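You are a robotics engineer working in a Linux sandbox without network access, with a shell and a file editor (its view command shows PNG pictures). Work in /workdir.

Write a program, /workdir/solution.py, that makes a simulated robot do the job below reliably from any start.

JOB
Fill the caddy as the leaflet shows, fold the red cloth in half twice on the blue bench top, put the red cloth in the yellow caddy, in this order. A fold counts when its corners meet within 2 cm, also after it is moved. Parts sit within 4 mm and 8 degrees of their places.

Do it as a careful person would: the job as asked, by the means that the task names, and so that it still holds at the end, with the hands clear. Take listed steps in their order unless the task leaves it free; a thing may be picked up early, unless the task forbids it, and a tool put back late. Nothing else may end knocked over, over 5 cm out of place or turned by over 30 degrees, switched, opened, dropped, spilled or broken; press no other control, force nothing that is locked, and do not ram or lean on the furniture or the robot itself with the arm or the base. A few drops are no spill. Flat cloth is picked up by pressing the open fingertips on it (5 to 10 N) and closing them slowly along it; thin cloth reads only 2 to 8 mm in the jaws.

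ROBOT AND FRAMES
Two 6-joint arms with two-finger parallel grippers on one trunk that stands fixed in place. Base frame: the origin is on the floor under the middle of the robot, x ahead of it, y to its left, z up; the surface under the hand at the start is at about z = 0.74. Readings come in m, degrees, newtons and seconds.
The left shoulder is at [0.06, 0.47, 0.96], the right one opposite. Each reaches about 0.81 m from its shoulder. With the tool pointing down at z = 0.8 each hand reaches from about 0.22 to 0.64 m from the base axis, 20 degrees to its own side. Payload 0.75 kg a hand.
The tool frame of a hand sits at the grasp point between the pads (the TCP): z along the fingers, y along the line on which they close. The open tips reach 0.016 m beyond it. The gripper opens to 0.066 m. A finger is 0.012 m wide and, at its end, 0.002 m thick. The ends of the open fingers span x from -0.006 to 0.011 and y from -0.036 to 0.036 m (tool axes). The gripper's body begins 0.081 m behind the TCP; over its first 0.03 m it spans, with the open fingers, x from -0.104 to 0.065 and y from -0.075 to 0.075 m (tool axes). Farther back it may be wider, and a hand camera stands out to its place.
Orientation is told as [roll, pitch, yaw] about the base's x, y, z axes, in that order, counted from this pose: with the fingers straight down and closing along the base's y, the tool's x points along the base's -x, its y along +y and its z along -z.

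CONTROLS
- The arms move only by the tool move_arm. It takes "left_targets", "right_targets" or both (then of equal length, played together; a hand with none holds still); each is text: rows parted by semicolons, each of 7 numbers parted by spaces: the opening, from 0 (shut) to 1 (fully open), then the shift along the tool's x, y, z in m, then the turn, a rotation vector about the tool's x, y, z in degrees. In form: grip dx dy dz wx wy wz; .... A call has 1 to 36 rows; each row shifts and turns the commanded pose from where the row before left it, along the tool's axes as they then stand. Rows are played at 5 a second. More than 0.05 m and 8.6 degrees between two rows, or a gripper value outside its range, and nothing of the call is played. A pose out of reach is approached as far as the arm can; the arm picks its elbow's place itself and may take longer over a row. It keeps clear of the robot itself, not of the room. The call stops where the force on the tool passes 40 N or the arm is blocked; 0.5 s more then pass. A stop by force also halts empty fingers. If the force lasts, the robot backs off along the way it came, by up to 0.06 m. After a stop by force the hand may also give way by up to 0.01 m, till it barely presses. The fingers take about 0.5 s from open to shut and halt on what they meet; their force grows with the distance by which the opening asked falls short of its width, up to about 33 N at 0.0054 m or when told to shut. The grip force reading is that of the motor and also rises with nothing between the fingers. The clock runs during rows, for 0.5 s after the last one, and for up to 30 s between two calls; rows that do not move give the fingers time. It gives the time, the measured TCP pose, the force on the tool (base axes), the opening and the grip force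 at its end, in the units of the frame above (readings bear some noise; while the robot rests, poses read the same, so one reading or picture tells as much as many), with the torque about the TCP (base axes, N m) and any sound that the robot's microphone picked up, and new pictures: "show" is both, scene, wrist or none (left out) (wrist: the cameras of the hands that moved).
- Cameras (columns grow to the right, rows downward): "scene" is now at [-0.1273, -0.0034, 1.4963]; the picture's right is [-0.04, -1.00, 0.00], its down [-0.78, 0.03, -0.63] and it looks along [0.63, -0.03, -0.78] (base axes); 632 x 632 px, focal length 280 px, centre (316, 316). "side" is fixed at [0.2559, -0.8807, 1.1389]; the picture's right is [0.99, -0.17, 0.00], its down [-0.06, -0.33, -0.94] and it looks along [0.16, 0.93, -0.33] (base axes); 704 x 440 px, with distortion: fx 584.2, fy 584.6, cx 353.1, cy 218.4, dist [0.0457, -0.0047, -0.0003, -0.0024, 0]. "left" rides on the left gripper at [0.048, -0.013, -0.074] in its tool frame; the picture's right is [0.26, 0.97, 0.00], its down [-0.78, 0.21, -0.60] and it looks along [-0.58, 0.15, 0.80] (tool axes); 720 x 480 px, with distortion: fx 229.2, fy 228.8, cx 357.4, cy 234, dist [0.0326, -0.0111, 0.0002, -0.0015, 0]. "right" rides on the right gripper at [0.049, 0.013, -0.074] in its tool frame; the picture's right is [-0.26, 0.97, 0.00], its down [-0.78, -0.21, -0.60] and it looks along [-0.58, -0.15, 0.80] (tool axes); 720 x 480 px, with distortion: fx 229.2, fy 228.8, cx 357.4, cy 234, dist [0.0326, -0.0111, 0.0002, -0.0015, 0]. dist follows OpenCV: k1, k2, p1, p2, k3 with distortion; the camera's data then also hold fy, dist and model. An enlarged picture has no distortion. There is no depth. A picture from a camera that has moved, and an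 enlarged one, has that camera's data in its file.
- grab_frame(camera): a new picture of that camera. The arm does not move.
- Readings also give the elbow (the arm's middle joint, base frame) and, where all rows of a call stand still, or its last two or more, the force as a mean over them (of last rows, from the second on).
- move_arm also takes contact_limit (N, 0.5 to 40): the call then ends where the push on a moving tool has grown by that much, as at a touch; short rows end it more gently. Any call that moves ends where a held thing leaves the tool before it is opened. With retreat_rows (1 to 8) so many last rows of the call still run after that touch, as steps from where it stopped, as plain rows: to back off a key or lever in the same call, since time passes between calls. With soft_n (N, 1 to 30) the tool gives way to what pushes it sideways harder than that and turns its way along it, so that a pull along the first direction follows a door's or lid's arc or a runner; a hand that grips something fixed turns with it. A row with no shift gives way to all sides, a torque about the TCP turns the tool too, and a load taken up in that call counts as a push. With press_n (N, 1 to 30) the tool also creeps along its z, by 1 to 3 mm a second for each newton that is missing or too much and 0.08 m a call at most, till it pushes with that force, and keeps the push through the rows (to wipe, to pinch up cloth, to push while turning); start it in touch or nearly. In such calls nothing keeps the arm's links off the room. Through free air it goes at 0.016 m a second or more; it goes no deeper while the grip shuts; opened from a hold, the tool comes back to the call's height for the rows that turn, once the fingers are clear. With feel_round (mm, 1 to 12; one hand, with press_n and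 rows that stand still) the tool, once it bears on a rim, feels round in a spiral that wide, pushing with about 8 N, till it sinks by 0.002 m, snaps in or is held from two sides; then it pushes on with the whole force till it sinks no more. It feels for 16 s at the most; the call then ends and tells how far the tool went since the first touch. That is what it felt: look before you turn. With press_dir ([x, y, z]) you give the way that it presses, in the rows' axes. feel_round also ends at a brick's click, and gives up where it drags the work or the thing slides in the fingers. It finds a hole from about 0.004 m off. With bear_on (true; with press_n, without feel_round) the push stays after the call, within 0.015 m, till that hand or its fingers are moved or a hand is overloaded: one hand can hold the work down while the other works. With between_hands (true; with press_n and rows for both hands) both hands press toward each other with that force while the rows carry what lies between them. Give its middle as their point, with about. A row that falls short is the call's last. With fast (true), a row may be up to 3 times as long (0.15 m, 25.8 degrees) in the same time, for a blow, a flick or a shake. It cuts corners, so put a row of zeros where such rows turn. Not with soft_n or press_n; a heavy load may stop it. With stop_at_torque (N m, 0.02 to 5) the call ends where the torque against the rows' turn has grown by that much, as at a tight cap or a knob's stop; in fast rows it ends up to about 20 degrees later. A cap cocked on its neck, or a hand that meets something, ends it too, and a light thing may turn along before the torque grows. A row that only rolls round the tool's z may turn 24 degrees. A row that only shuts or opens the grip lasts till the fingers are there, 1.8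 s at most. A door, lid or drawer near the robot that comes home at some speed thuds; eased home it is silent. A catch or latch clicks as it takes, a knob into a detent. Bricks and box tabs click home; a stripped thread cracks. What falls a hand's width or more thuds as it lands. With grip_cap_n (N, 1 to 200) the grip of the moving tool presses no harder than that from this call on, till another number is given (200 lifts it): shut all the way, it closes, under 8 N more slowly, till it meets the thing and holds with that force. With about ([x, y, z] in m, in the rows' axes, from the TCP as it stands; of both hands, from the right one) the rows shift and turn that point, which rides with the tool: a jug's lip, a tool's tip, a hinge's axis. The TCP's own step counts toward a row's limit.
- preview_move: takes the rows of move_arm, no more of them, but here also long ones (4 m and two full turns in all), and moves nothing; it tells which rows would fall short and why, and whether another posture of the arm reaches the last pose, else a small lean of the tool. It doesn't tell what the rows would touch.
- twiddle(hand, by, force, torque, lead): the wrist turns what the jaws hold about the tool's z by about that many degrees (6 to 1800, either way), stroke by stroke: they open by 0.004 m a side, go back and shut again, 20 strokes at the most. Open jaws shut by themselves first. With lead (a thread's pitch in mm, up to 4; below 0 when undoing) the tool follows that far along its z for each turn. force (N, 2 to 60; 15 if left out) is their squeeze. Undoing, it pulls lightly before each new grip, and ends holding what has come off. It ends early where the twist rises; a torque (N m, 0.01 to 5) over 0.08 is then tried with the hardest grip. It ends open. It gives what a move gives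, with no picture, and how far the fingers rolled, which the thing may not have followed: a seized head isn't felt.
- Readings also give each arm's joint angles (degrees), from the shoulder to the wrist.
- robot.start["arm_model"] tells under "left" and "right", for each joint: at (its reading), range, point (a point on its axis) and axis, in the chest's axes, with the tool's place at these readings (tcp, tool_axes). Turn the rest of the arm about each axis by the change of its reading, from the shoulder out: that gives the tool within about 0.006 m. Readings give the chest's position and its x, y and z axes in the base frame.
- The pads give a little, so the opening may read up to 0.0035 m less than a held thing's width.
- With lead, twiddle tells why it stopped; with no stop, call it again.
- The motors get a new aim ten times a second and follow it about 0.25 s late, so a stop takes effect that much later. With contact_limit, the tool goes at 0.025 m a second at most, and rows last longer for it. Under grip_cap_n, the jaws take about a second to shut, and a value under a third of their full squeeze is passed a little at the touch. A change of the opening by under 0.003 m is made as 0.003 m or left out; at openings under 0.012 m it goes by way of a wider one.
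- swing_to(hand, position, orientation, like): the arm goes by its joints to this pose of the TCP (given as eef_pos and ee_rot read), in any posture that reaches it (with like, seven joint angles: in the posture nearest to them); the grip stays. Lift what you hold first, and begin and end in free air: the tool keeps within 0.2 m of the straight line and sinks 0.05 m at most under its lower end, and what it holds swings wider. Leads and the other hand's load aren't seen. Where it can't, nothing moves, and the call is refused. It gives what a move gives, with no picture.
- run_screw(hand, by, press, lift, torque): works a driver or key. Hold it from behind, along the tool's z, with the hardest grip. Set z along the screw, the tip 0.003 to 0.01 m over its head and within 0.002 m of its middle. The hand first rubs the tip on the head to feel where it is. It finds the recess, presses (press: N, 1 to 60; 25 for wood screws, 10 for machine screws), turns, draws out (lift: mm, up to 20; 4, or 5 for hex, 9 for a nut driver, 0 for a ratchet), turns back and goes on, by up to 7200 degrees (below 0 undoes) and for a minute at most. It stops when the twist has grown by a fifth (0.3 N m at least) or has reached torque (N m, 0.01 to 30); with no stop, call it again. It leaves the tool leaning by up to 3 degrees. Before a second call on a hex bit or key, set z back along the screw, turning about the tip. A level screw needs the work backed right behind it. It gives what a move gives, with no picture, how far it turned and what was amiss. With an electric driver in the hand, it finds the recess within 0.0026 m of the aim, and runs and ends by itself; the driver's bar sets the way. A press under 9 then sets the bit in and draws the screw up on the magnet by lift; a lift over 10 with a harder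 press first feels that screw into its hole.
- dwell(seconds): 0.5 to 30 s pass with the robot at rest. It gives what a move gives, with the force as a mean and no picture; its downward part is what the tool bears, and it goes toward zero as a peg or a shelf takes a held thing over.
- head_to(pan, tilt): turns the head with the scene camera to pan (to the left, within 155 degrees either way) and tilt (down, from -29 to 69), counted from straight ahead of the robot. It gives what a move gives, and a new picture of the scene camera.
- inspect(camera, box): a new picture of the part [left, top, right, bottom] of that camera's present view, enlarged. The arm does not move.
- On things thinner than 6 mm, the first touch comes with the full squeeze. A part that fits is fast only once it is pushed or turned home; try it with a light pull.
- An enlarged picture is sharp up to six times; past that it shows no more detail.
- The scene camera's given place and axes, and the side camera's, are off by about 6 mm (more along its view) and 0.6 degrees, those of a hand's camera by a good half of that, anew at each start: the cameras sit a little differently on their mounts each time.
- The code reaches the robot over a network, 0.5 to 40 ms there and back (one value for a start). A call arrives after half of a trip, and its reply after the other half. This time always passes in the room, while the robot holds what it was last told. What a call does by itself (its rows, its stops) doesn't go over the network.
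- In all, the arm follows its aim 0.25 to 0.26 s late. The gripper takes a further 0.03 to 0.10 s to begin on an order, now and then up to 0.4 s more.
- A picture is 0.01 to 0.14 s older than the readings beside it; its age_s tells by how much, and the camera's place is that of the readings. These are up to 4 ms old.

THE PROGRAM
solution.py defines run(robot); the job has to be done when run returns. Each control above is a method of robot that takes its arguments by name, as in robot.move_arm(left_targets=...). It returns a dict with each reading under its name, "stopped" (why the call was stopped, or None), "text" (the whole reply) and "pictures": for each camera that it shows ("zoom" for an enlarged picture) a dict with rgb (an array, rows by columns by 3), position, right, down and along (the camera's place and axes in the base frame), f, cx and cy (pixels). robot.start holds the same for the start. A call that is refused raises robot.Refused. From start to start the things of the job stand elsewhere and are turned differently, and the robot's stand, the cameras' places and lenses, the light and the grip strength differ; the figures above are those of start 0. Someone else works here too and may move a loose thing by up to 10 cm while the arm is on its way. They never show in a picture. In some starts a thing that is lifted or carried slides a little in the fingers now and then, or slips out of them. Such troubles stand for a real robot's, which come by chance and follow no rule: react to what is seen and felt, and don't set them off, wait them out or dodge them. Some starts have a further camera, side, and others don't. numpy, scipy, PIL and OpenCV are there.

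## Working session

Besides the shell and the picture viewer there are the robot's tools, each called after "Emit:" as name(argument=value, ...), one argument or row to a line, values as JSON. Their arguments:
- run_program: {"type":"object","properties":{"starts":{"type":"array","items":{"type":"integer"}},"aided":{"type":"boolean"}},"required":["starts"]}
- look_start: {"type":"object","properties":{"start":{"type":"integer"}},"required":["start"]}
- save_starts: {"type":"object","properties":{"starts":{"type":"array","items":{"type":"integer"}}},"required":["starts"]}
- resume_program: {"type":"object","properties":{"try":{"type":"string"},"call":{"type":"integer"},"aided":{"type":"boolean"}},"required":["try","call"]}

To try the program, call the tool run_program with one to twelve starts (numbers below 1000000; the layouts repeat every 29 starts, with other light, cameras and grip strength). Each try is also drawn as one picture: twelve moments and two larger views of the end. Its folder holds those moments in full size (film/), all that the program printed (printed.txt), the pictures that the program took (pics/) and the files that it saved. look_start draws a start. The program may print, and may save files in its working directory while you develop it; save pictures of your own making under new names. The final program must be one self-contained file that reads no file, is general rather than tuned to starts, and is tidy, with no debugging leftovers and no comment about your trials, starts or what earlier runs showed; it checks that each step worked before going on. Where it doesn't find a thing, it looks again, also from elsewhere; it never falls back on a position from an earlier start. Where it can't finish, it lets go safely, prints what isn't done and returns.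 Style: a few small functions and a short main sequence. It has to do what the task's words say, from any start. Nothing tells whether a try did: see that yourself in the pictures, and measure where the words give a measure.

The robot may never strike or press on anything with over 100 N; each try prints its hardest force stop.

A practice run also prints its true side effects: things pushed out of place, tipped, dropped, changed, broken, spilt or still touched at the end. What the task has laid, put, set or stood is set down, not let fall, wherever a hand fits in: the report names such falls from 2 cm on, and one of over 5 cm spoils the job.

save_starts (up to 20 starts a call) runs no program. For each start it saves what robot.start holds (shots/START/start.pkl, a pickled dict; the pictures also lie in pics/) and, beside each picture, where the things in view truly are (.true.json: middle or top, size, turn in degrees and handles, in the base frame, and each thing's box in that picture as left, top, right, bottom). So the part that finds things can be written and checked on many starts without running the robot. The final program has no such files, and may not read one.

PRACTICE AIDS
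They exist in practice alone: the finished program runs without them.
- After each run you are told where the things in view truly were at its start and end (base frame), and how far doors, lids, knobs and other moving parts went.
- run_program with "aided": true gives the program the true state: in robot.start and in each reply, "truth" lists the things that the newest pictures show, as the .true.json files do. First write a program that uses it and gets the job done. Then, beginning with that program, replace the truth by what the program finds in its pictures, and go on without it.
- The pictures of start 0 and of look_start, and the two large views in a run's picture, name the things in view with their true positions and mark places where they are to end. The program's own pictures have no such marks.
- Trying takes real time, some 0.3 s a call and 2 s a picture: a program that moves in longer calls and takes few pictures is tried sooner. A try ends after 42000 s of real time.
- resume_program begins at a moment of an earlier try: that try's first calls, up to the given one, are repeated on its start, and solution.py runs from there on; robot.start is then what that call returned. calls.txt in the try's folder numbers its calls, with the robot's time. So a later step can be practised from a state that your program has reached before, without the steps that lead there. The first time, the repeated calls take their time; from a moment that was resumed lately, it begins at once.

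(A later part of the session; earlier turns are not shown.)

View /workdir/v/a.png

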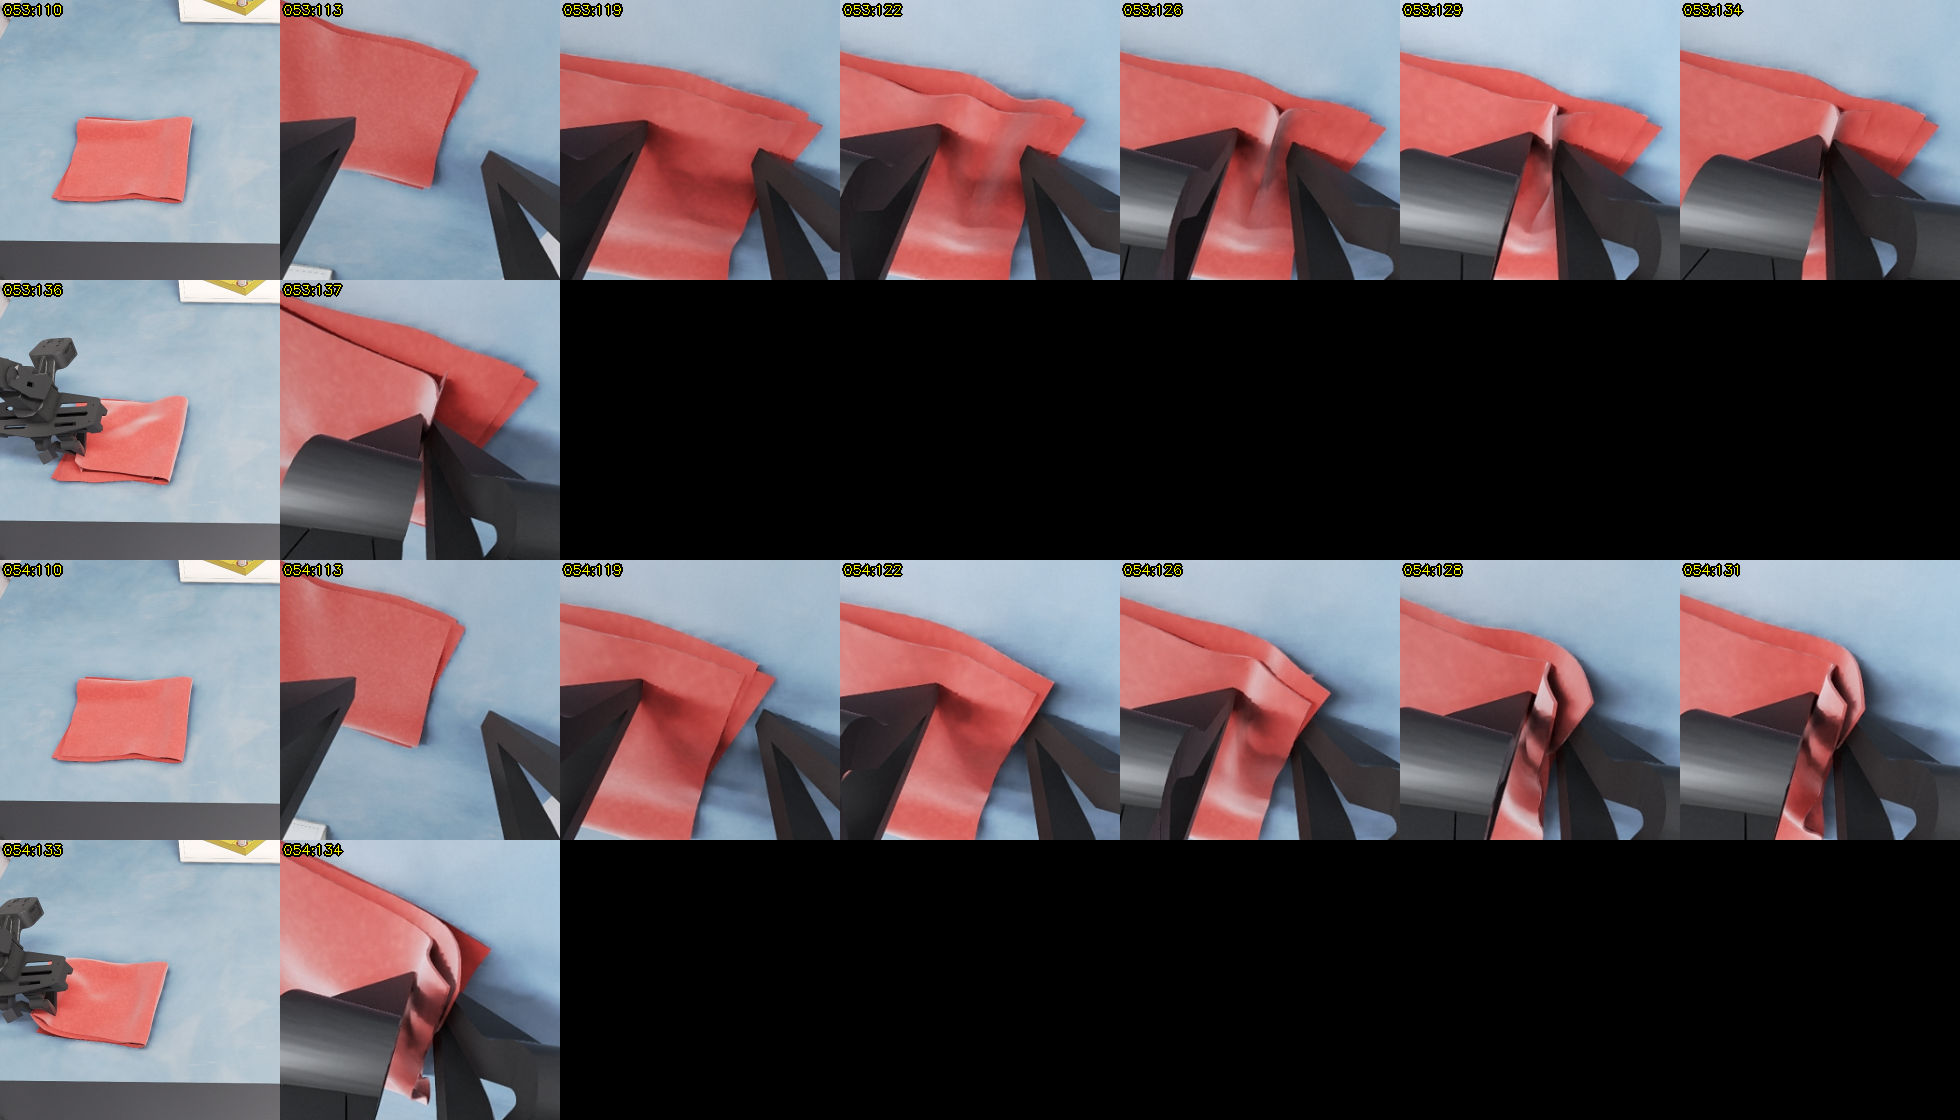

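```bash
cd /workdir; wc -l src/*.py; cat src/a_base.py src/c_arm.py
```

```text
    96 src/a_base.py
   123 src/b_item.py
   185 src/b_view.py
   329 src/c_arm.py
   286 src/d_fill.py
    24 src/e1.py
    11 src/e10.py
     6 src/e11.py
    12 src/e12.py
     7 src/e13.py
    14 src/e14.py
    15 src/e15.py
    23 src/e16.py
     5 src/e17.py
     5 src/e18.py
    35 src/e19.py
    23 src/e2.py
    23 src/e20.py
     6 src/e21.py
     6 src/e22.py
     6 src/e23.py
     6 src/e24.py
    29 src/e3.py
    22 src/e4.py
    41 src/e5.py
    40 src/e6.py
    16 src/e7.py
    20 src/e8.py
    32 src/e9.py
     4 src/r1.py
     4 src/r2.py
     6 src/r3.py
   117 src/t_cloth.py
    43 src/u_cloth.py
    31 src/v_cloth.py
    73 src/vis0.py
    82 src/w_cloth.py
   162 src/x_cloth.py
    62 src/x_dev.py
    63 src/xlib.py
    53 src/y_cloth.py
    54 src/z_cloth.py
  2200 total
"""Fill the sampling caddy, fold the cloth twice and lay it in the caddy.

Poses are 4 x 4 matrices in the base frame; lengths are in metres.
"""
import collections
import contextlib
import itertools

import cv2
import numpy as np
from scipy.spatial.transform import Rotation

inv, norm, rad = np.linalg.inv, np.linalg.norm, np.radians
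UP = np.array([0.0, 0.0, 1.0])
DOWN = np.diag([-1.0, 1.0, -1.0])   # the tool's axes with the fingers straight down
BENCH = 0.74
RIM = 0.034                         # height of the caddy's block of holes
WALL = 0.0255                       # height of the caddy's walls
FLOOR = 0.005                       # height of the caddy's floor
HOLES = {                           # x, y and radius in the caddy's frame, as the leaflet shows
    "red": (0.1, -0.099, 0.0185), "green": (0.1, -0.052, 0.0185),
    "blue": (0.1, -0.005, 0.0185), "purple": (0.1, 0.042, 0.0185),
    "spirit": (0.1, 0.079, 0.0134), "thermometer": (0.0825, 0.109, 0.0077),
    "marker": (0.1175, 0.109, 0.0077)}


class Trouble(Exception):
    """A step did not work."""


# ---------------------------------------------------------------- geometry

def turn(vector):
    return Rotation.from_rotvec(vector).as_matrix()


def frame(axes=np.eye(3), origin=(0, 0, 0)):
    pose = np.eye(4)
    pose[:3, :3], pose[:3, 3] = axes, origin
    return pose


def nudge(step):
    """The pose of a shift and a rotation vector."""
    return frame(turn(step[3:6]), step[:3])


def twist(pose):
    return np.r_[pose[:3, 3], Rotation.from_matrix(pose[:3, :3]).as_rotvec()]


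def apply(pose, points):
    return np.asarray(points) @ pose[:3, :3].T + pose[:3, 3]


def apply_each(poses, edges):
    return np.einsum("kij,snj->skni", poses[:, :3, :3], edges) + poses[:, None, :3, 3]


def shifted(pose, by):
    return frame(pose[:3, :3], pose[:3, 3] + by)


def gap(start, goal):
    """Shift and rotation vector from one pose to another, in base axes."""
    return np.r_[(goal - start)[:3, 3], twist(goal @ inv(start))[3:]]


def blend(start, goal, share):
    step = gap(start, goal) * share
    return frame(turn(step[3:]) @ start[:3, :3], start[:3, 3] + step[:3])


def unit(vector):
    return vector / (norm(vector, axis=-1, keepdims=True) + 1e-12)


def heading(vector):
    return np.arctan2(vector[1], vector[0])


def along(angle):
    return np.array([np.cos(angle), np.sin(angle), 0.0])


def tool_pose(point, yaw, tilt=0.0):
    """The fingers lean from straight down toward `yaw` and close level, across it."""
    return frame(turn(UP * yaw) @ turn([0, -tilt, 0]) @ DOWN, point)


def slopes(function, at):
    """The value of a function and its Jacobian."""
    value = function(at)
    return value, np.stack([(function(at + 1e-5 * e) - value) / 1e-5 for e in np.eye(len(at))], 1)


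# ---------------------------------------------------------------- the arms

JOINTS = [0, 1, 3, 4, 5, 6]
STRETCH = 0.588                     # the wrist's greatest working distance from the shoulder
STIFFNESS = np.array([43, 150, 130, 10, 37, 10])   # of the joints, N m per radian
TIP = frame(origin=(0.0025, 0, 0.016))              # between the fingertips
WRIST = 0.2                         # from the wrist to the TCP


class Arm:
    """One arm. It learns how the true hand differs from the readings and makes up for friction."""

    def __init__(self, cell, side):
        self.cell, self.side = cell, side
        model, chest = cell.reply["arm_model"][side], np.array(cell.reply["chest position"])
        self.pivots = np.array(model["point"])[JOINTS] + chest
        self.axes = unit(np.array(model["axis"])[JOINTS])
        self.zero = rad(model["at"])[JOINTS]
        self.limits = rad(model["range"])[JOINTS]
        self.rest = frame(Rotation.from_matrix(np.transpose(model["tool_axes"])).as_matrix(), model["tcp"] + chest)
        self.shoulder = self.pivots[1]
        self.aim = self.read()
        self.mount = inv(self.aim) @ View(cell.reply["pictures"][side]).told
        # Errors: six joint offsets, the camera's mount, and the arm's place in the scene camera's frame.
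        self.errors = np.zeros(16)
        self.doubt = np.diag(np.square([0.01, 0.012, 0.02, 0.04, 0.03, 0.04, 0.003, 0.003, 0.004,
                                        0.006, 0.006, 0.006, 0.008, 0.008, 0.002, 0.01]))
        self.leaning = np.zeros(6)  # the way each joint moved last
        self.stopped = False
        self.grip = 1.0
        self.held = None            # the pose of a held part in the tool's frame

    def reading(self, name):
        return self.cell.reply[f"{self.side}_{name}"]

    def read(self):
        axes = Rotation.from_euler("xyz", self.reading("ee_rot"), degrees=True).as_matrix()
        return frame(axes @ DOWN, self.reading("eef_pos"))

    def chain(self, angles):
        """The tool's pose at these joint angles, and its Jacobian."""
        pose, pivots, axes = np.eye(4), [], []
        for pivot, axis, spin in zip(self.pivots, self.axes, turn(self.axes * (angles - self.zero)[:, None])):
            pivots.append(apply(pose, pivot))
            axes.append(pose[:3, :3] @ axis)
            pose = pose @ frame(spin, pivot - spin @ pivot)
        pose = pose @ self.rest
        return pose, np.c_[np.cross(axes, pose[:3, 3] - pivots), axes].T

    def solve(self, goal, angles):
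        """Joint angles near the given ones that reach the goal, or come within a centimetre of it."""
        for damping in np.repeat([1e-6, 1e-3], 30):
            pose, jacobian = self.chain(angles)
            miss = gap(pose, goal)
            if norm(miss) < 2e-5:
                return angles
            step = np.linalg.solve(jacobian.T @ jacobian + damping * np.eye(6), jacobian.T @ miss)
            angles = angles + step * min(1, 0.3 / norm(step))
        if norm(miss) > 0.01:
            raise Trouble(f"the {self.side} hand can't reach {goal[:3, 3].round(2)}")
        return angles

    def angles(self):
        return self.solve(self.read(), rad(self.reading("joint angles"))[JOINTS])

    def stand(self, errors):
        return frame(turn(UP * errors[15]), errors[12:15] + self.shoulder) @ frame(origin=-self.shoulder)

    def hand(self, angles=None, errors=None):
        """The true pose of the tool."""
        errors = self.errors if errors is None else errors
        return self.stand(errors) @ self.chain((self.angles() if angles is None else angles) + errors[:6])[0]

    def eye(self, angles=None, errors=None):
        """The true pose of the hand's camera."""
        return self.hand(angles, errors) @ self.mount @ nudge((self.errors if errors is None else errors)[6:12])

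    def motors(self, goal, near):
        """The joint readings at which the tool truly is at the goal."""
        return self.solve(inv(self.stand(self.errors)) @ goal, near + self.errors[:6]) - self.errors[:6]

    def learn(self, mismatch, noise):
        """Update the errors so that a measurement's mismatch shrinks (a Kalman step)."""
        miss, slope = slopes(mismatch, self.errors)
        gain = self.doubt @ slope.T @ inv(slope @ self.doubt @ slope.T + noise)
        self.errors = self.errors - gain @ miss
        self.doubt = self.doubt - gain @ slope @ self.doubt + np.diag([1e-6] * 6 + [0] * 10)

    def learn_eye(self, eye, information):
        angles = self.angles()
        self.learn(lambda errors: twist(inv(eye) @ self.eye(angles, errors)),
                   inv(information + np.eye(6)) + np.diag(np.repeat([0.0008, 0.0025], 3) ** 2))

    def lag(self, angles, leaning):
        """How far the joints rest from their aims, by weight and by friction."""
        lever = norm(self.chain(angles)[0][:2, 3] - self.shoulder[:2]) - 0.05 * abs(np.sin(angles[[1, 2, 4]].sum()))
        sag = np.array([0, 2.8 * lever, 0.35, 0, 0, 0])
        return rad(sag - leaning * np.array([0.13, 0.15 + 1.8 * lever, 0.55, 0.2, 0.3, 0.25]))

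    def bearing(self, point):
        return heading(point - self.shoulder)

    def stretch(self, pose):
        return norm(pose[:3, 3] - WRIST * pose[:3, 2] - self.shoulder)

    def reaches(self, pose):
        return self.stretch(pose) <= STRETCH

    def least_tilt(self, point):
        """The least lean from straight down with which the tool reaches a point (inf: it can't)."""
        return next((tilt for tilt in rad(np.arange(0, 71, 2))
                     if self.reaches(tool_pose(point, self.bearing(point), tilt))), np.inf)

    def raised(self, pose, height):
        """A pose lifted by some height, and drawn toward the shoulder as far as the arm needs."""
        pose = shifted(pose, UP * height)
        while not self.reaches(pose):
            pose = shifted(pose, -0.005 * along(self.bearing(pose[:3, 3])))
        return pose

    def aims(self, path):
        """The poses to command so that the tool truly follows a path."""
        angles = self.angles()
        bias = 0 if self.stopped else angles - self.solve(self.aim, angles) - self.lag(angles, self.leaning)
        aims = []
        for pose in path:
            ahead = self.motors(pose, angles)
            self.leaning = np.where(np.abs(ahead - angles) > rad(0.04), np.sign(ahead - angles), self.leaning)
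            angles = ahead
            aims.append(self.chain(angles - self.lag(angles, self.leaning) - bias)[0])
        return aims

    def move(self, *goals, **options):
        return self.cell.move({self: goals}, **options)

    def settle(self, goal, within=0.002, tries=4):
        for _ in range(tries):
            if norm(gap(self.hand(), goal) * np.repeat([1, 0.1], 3)) < within:
                break
            self.move(goal)

    def jaws(self, *openings, **options):
        """Work the fingers, one row for each opening, while the tool stays."""
        return self.cell.play({self: [(self.aim, opening) for opening in openings]}, **options)

    def loaded(self, aim, force):
        """The aim with which the soft joints push by a further force."""
        angles = self.solve(aim, self.angles())
        return self.chain(angles + force @ self.chain(angles)[1][:3] / STIFFNESS)[0]

    def press(self, pose, newtons):
        """Bear down on a surface with the fingertips of a pose, learning its height. Gives the aim without the push."""
        for attempt in range(5):
            self.settle(shifted(pose, UP * 0.012), 0.003)
            self.move(pose, step=0.004)
            light = self.aim
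            self.cell.play({self: [(self.loaded(light, -UP * newtons * share), self.grip) for share in (0.4, 0.7, 1, 1)]})
            angles, before = self.angles(), self.hand()
            self.learn(lambda errors: ((self.hand(angles, errors) - pose) @ TIP)[2:3, 3], [[0.001 ** 2]])
            if abs(before[2, 3] - pose[2, 3]) < 0.0025:
                return light
            self.cell.play({self: [(light, self.grip)]})
        raise Trouble(f"the {self.side} hand doesn't find the bench")

    def creep(self, point, shift):
        """Shift a point of the tool by a few millimetres, without reversing the shoulder or elbow.
        Gives the shift that is due."""
        angles = self.angles()
        pose, jacobian = self.chain(angles + self.errors[:6])
        lever = jacobian[:3] + np.cross(jacobian[3:].T, pose[:3, :3] @ point).T
        step = np.linalg.solve(jacobian, [0, 0, shift[2], 0, 0, 0])
        onward = np.where(np.isin(range(6), (1, 2)) & (step * self.leaning < 0), 0, step)
        if abs(lever[2] @ onward) > 0.4 * abs(shift[2]):
            step = onward
        step[[0, 4]] += np.linalg.solve(lever[:2, [0, 4]], (shift - lever @ step)[:2])
        before, self.leaning = self.leaning, np.where(np.abs(step) > rad(0.03), np.sign(step), self.leaning)
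        slack = 0.8 * (self.lag(angles, before) - self.lag(angles, self.leaning))
        self.cell.play({self: [(self.chain(self.solve(self.aim, angles) + step + slack)[0], self.grip)]})
        return lever @ step

    def posture(self, goal):
        """The joint readings for a pose, with the elbow up and all joints within their ranges."""
        side = 1 if self.side == "left" else -1
        bearing = self.bearing(goal[:3, 3])
        spin = (bearing - heading(goal[:3, 1]) + 1.5 * np.pi) % (2 * np.pi) - np.pi
        angles = self.motors(goal, np.array([-side * bearing, 0.4, 1.3, 0, 1.2, -side * spin]))
        if np.any(np.abs(angles - self.limits.mean(1)) > np.diff(self.limits)[:, 0] / 2 - rad(4)):
            raise Trouble(f"the {self.side} arm has no posture for {goal[:3, 3].round(2)}")
        return angles

    def swing(self, goal):
        """Go through free air to a pose, by the joints; this also tells the arm's aim anew."""
        angles = self.posture(goal)
        self.leaning = np.sign(angles - self.angles())
        aim = self.chain(angles - self.lag(angles, self.leaning))[0]
        euler = Rotation.from_matrix(aim[:3, :3] @ DOWN).as_euler("xyz", degrees=True)
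        try:
            self.cell.call("swing_to", hand=self.side, position=aim[:3, 3].tolist(), orientation=euler.tolist(),
                           like=np.insert(np.degrees(angles), 2, 0).tolist())
            self.aim, self.stopped = aim, False
        except self.cell.robot.Refused:
            self.carry(goal)

    def carry(self, goal):
        """Go gently to a pose by the joints, never below the lower end."""
        start, end = self.angles(), self.posture(goal)
        count = int(np.abs(end - start).max() / rad(5)) + 2
        path = [self.hand(angles) for angles in np.linspace(start, end, count)]
        low = min(path[0][2, 3], goal[2, 3])
        self.move(*(shifted(pose, UP * max(0, low - pose[2, 3])) for pose in path[1:]))

    def park(self):
        side = 1 if self.side == "left" else -1
        aside = tool_pose((0.27, 0.62 * side, 1.08), rad(35 * side))
        if norm(gap(self.hand(), aside)[:3]) > 0.05:
            self.swing(aside)

    def look(self, points=None):
        """A picture of the hand's camera, enlarged on the points if any are given."""
        view = self.cell.picture(self.side, self.eye(), points)
        view.pose = self.eye()
        return view

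    def sight(self, points=None):
        """Measure the camera's pose on the caddy and learn from it."""
        view, caddy = self.look(points), self.cell.caddy
        if self.doubt[3:6, 3:6].trace() > 1e-3:
            spins = turn(rad(list(itertools.product(range(-8, 9), range(-8, 9), range(-6, 7, 2)))))
            seen = best_overlap(view, np.array([view.pose @ frame(s) @ inv(view.pose) @ caddy for s in spins]))
            view.pose = caddy @ inv(seen) @ view.pose
        view.pose, information, met = fit_caddy(view, caddy)
        print('calib',self.side,met.sum()) #DEV
        if met.sum() < 80:
            return None
        self.learn_eye(view.pose, information)
        return view


class Cell:
    """The robot and what it knows of the bench."""

    def __init__(self, robot):
        self.robot, self.reply = robot, robot.start
        self.lenses = {name: View(picture) for name, picture in robot.start["pictures"].items()}
        self.left, self.right = self.arms = [Arm(self, side) for side in ("left", "right")]
        self.scene_error = np.eye(4)
        self.caddy = None

    def call(self, control, **arguments):
        reply = getattr(self.robot, control)(**arguments)
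        if "left_eef_pos" in reply:
            self.reply = reply
        return reply

    def picture(self, camera, pose, points):
        if points is None:
            return View(self.call("grab_frame", camera=camera)["pictures"][camera])
        self.lenses[camera].pose = pose
        return View(self.call("inspect", camera=camera, box=self.lenses[camera].box(points))["pictures"]["zoom"])

    def scene(self, points=None):
        """A picture of the scene camera, enlarged on the points if any are given."""
        view = self.picture("scene", self.scene_error @ self.lenses["scene"].told, points)
        view.pose = self.scene_error @ view.told
        return view

    def play(self, rows, **options):
        """Command each arm's list of (pose, opening)."""
        aims, texts = {arm: arm.aim for arm in rows}, {arm: [] for arm in rows}
        for row in zip(*rows.values()):
            steps = [gap(aims[arm], pose) for arm, (pose, _) in zip(rows, row)]
            parts = 1 + int(max(max(norm(step[:3]) / 0.049, norm(step[3:]) / rad(8.4)) for step in steps))
            for arm, (pose, opening) in zip(rows, row):
                poses = [blend(aims[arm], pose, i / parts) for i in range(parts + 1)]
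                for a, b in itertools.pairwise(poses):
                    step = twist(inv(a) @ b) * np.repeat([1, 180 / np.pi], 3)
                    texts[arm].append((" ".join(f"{v:.5f}" for v in [opening, *step]), b, opening))
                aims[arm] = pose
        for first in range(0, len(texts[arm]), 36):
            batch = {arm: text[first:first + 36] for arm, text in texts.items()}
            reply = self.call("move_arm", **options,
                              **{f"{arm.side}_targets": ";".join(r[0] for r in text) for arm, text in batch.items()})
            for arm, text in batch.items():
                _, aim, arm.grip = text[-1]
                arm.stopped = bool(reply["stopped"])
                arm.aim = arm.read() if arm.stopped else aim
            if reply["stopped"]:
                raise Trouble(reply["stopped"])

    def move(self, goals, step=0.035, **options):
        """Take arms together along straight lines through their lists of true poses."""
        paths, starts = {arm: [] for arm in goals}, [arm.hand() for arm in goals]
        for ends in zip(*goals.values()):
            steps = [gap(a, b) for a, b in zip(starts, ends)]
            parts = 1 + int(max(max(norm(s[:3]) / step, norm(s[3:]) / rad(7)) for s in steps))
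            for arm, a, b in zip(goals, starts, ends):
                paths[arm] += [blend(a, b, (i + 1) / parts) for i in range(parts)]
            starts = ends
        return self.play({arm: [(aim, arm.grip) for aim in arm.aims(path)] for arm, path in paths.items()}, **options)


def caddy_corners(caddy, margin=0.0):
    return apply(caddy, list(itertools.product((-0.13 - margin, 0.13 + margin), (-0.124 - margin, 0.124 + margin), (0, RIM))))


def survey(cell):
    """Find the caddy, and level the scene camera on it."""
    for arm in cell.arms:
        arm.park()
    cell.lenses["scene"] = wide = View(cell.call("head_to", pan=0, tilt=50)["pictures"]["scene"])
    seen, met = find_caddy(cell.scene(caddy_corners(find_caddy(wide)[0], 0.04)))
    cell.caddy = levelled(seen)
    cell.scene_error = cell.caddy @ inv(seen) @ cell.scene_error


def calibrate(arm):
    """Look at the caddy from several postures to learn the arm's errors."""
    middle = arm.cell.caddy[:3, 3]
    bearing = arm.bearing(middle)
    distance = norm((middle - arm.shoulder)[:2])
    for height, back, swerve, spin in ((0.28, 0.1, 0, 0), (0.2, 0.06, 0.12, -50), (0.2, 0.06, -0.12, 50), (0.24, 0.2, 0, 0)):
        point = arm.shoulder + along(bearing + swerve) * min(distance - back, 0.6 - back)
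        point[2] = BENCH + height
        tilt = np.clip(np.arctan2(norm((middle - point)[:2]), height) - rad(30), 0, rad(30))
        pose = tool_pose(point, heading(middle - point), tilt) @ frame(turn(UP * rad(spin)))
        arm.swing(pose)
        arm.sight(caddy_corners(arm.cell.caddy, 0.04) if arm.doubt[3:6, 3:6].trace() < 1e-3 else None)
```

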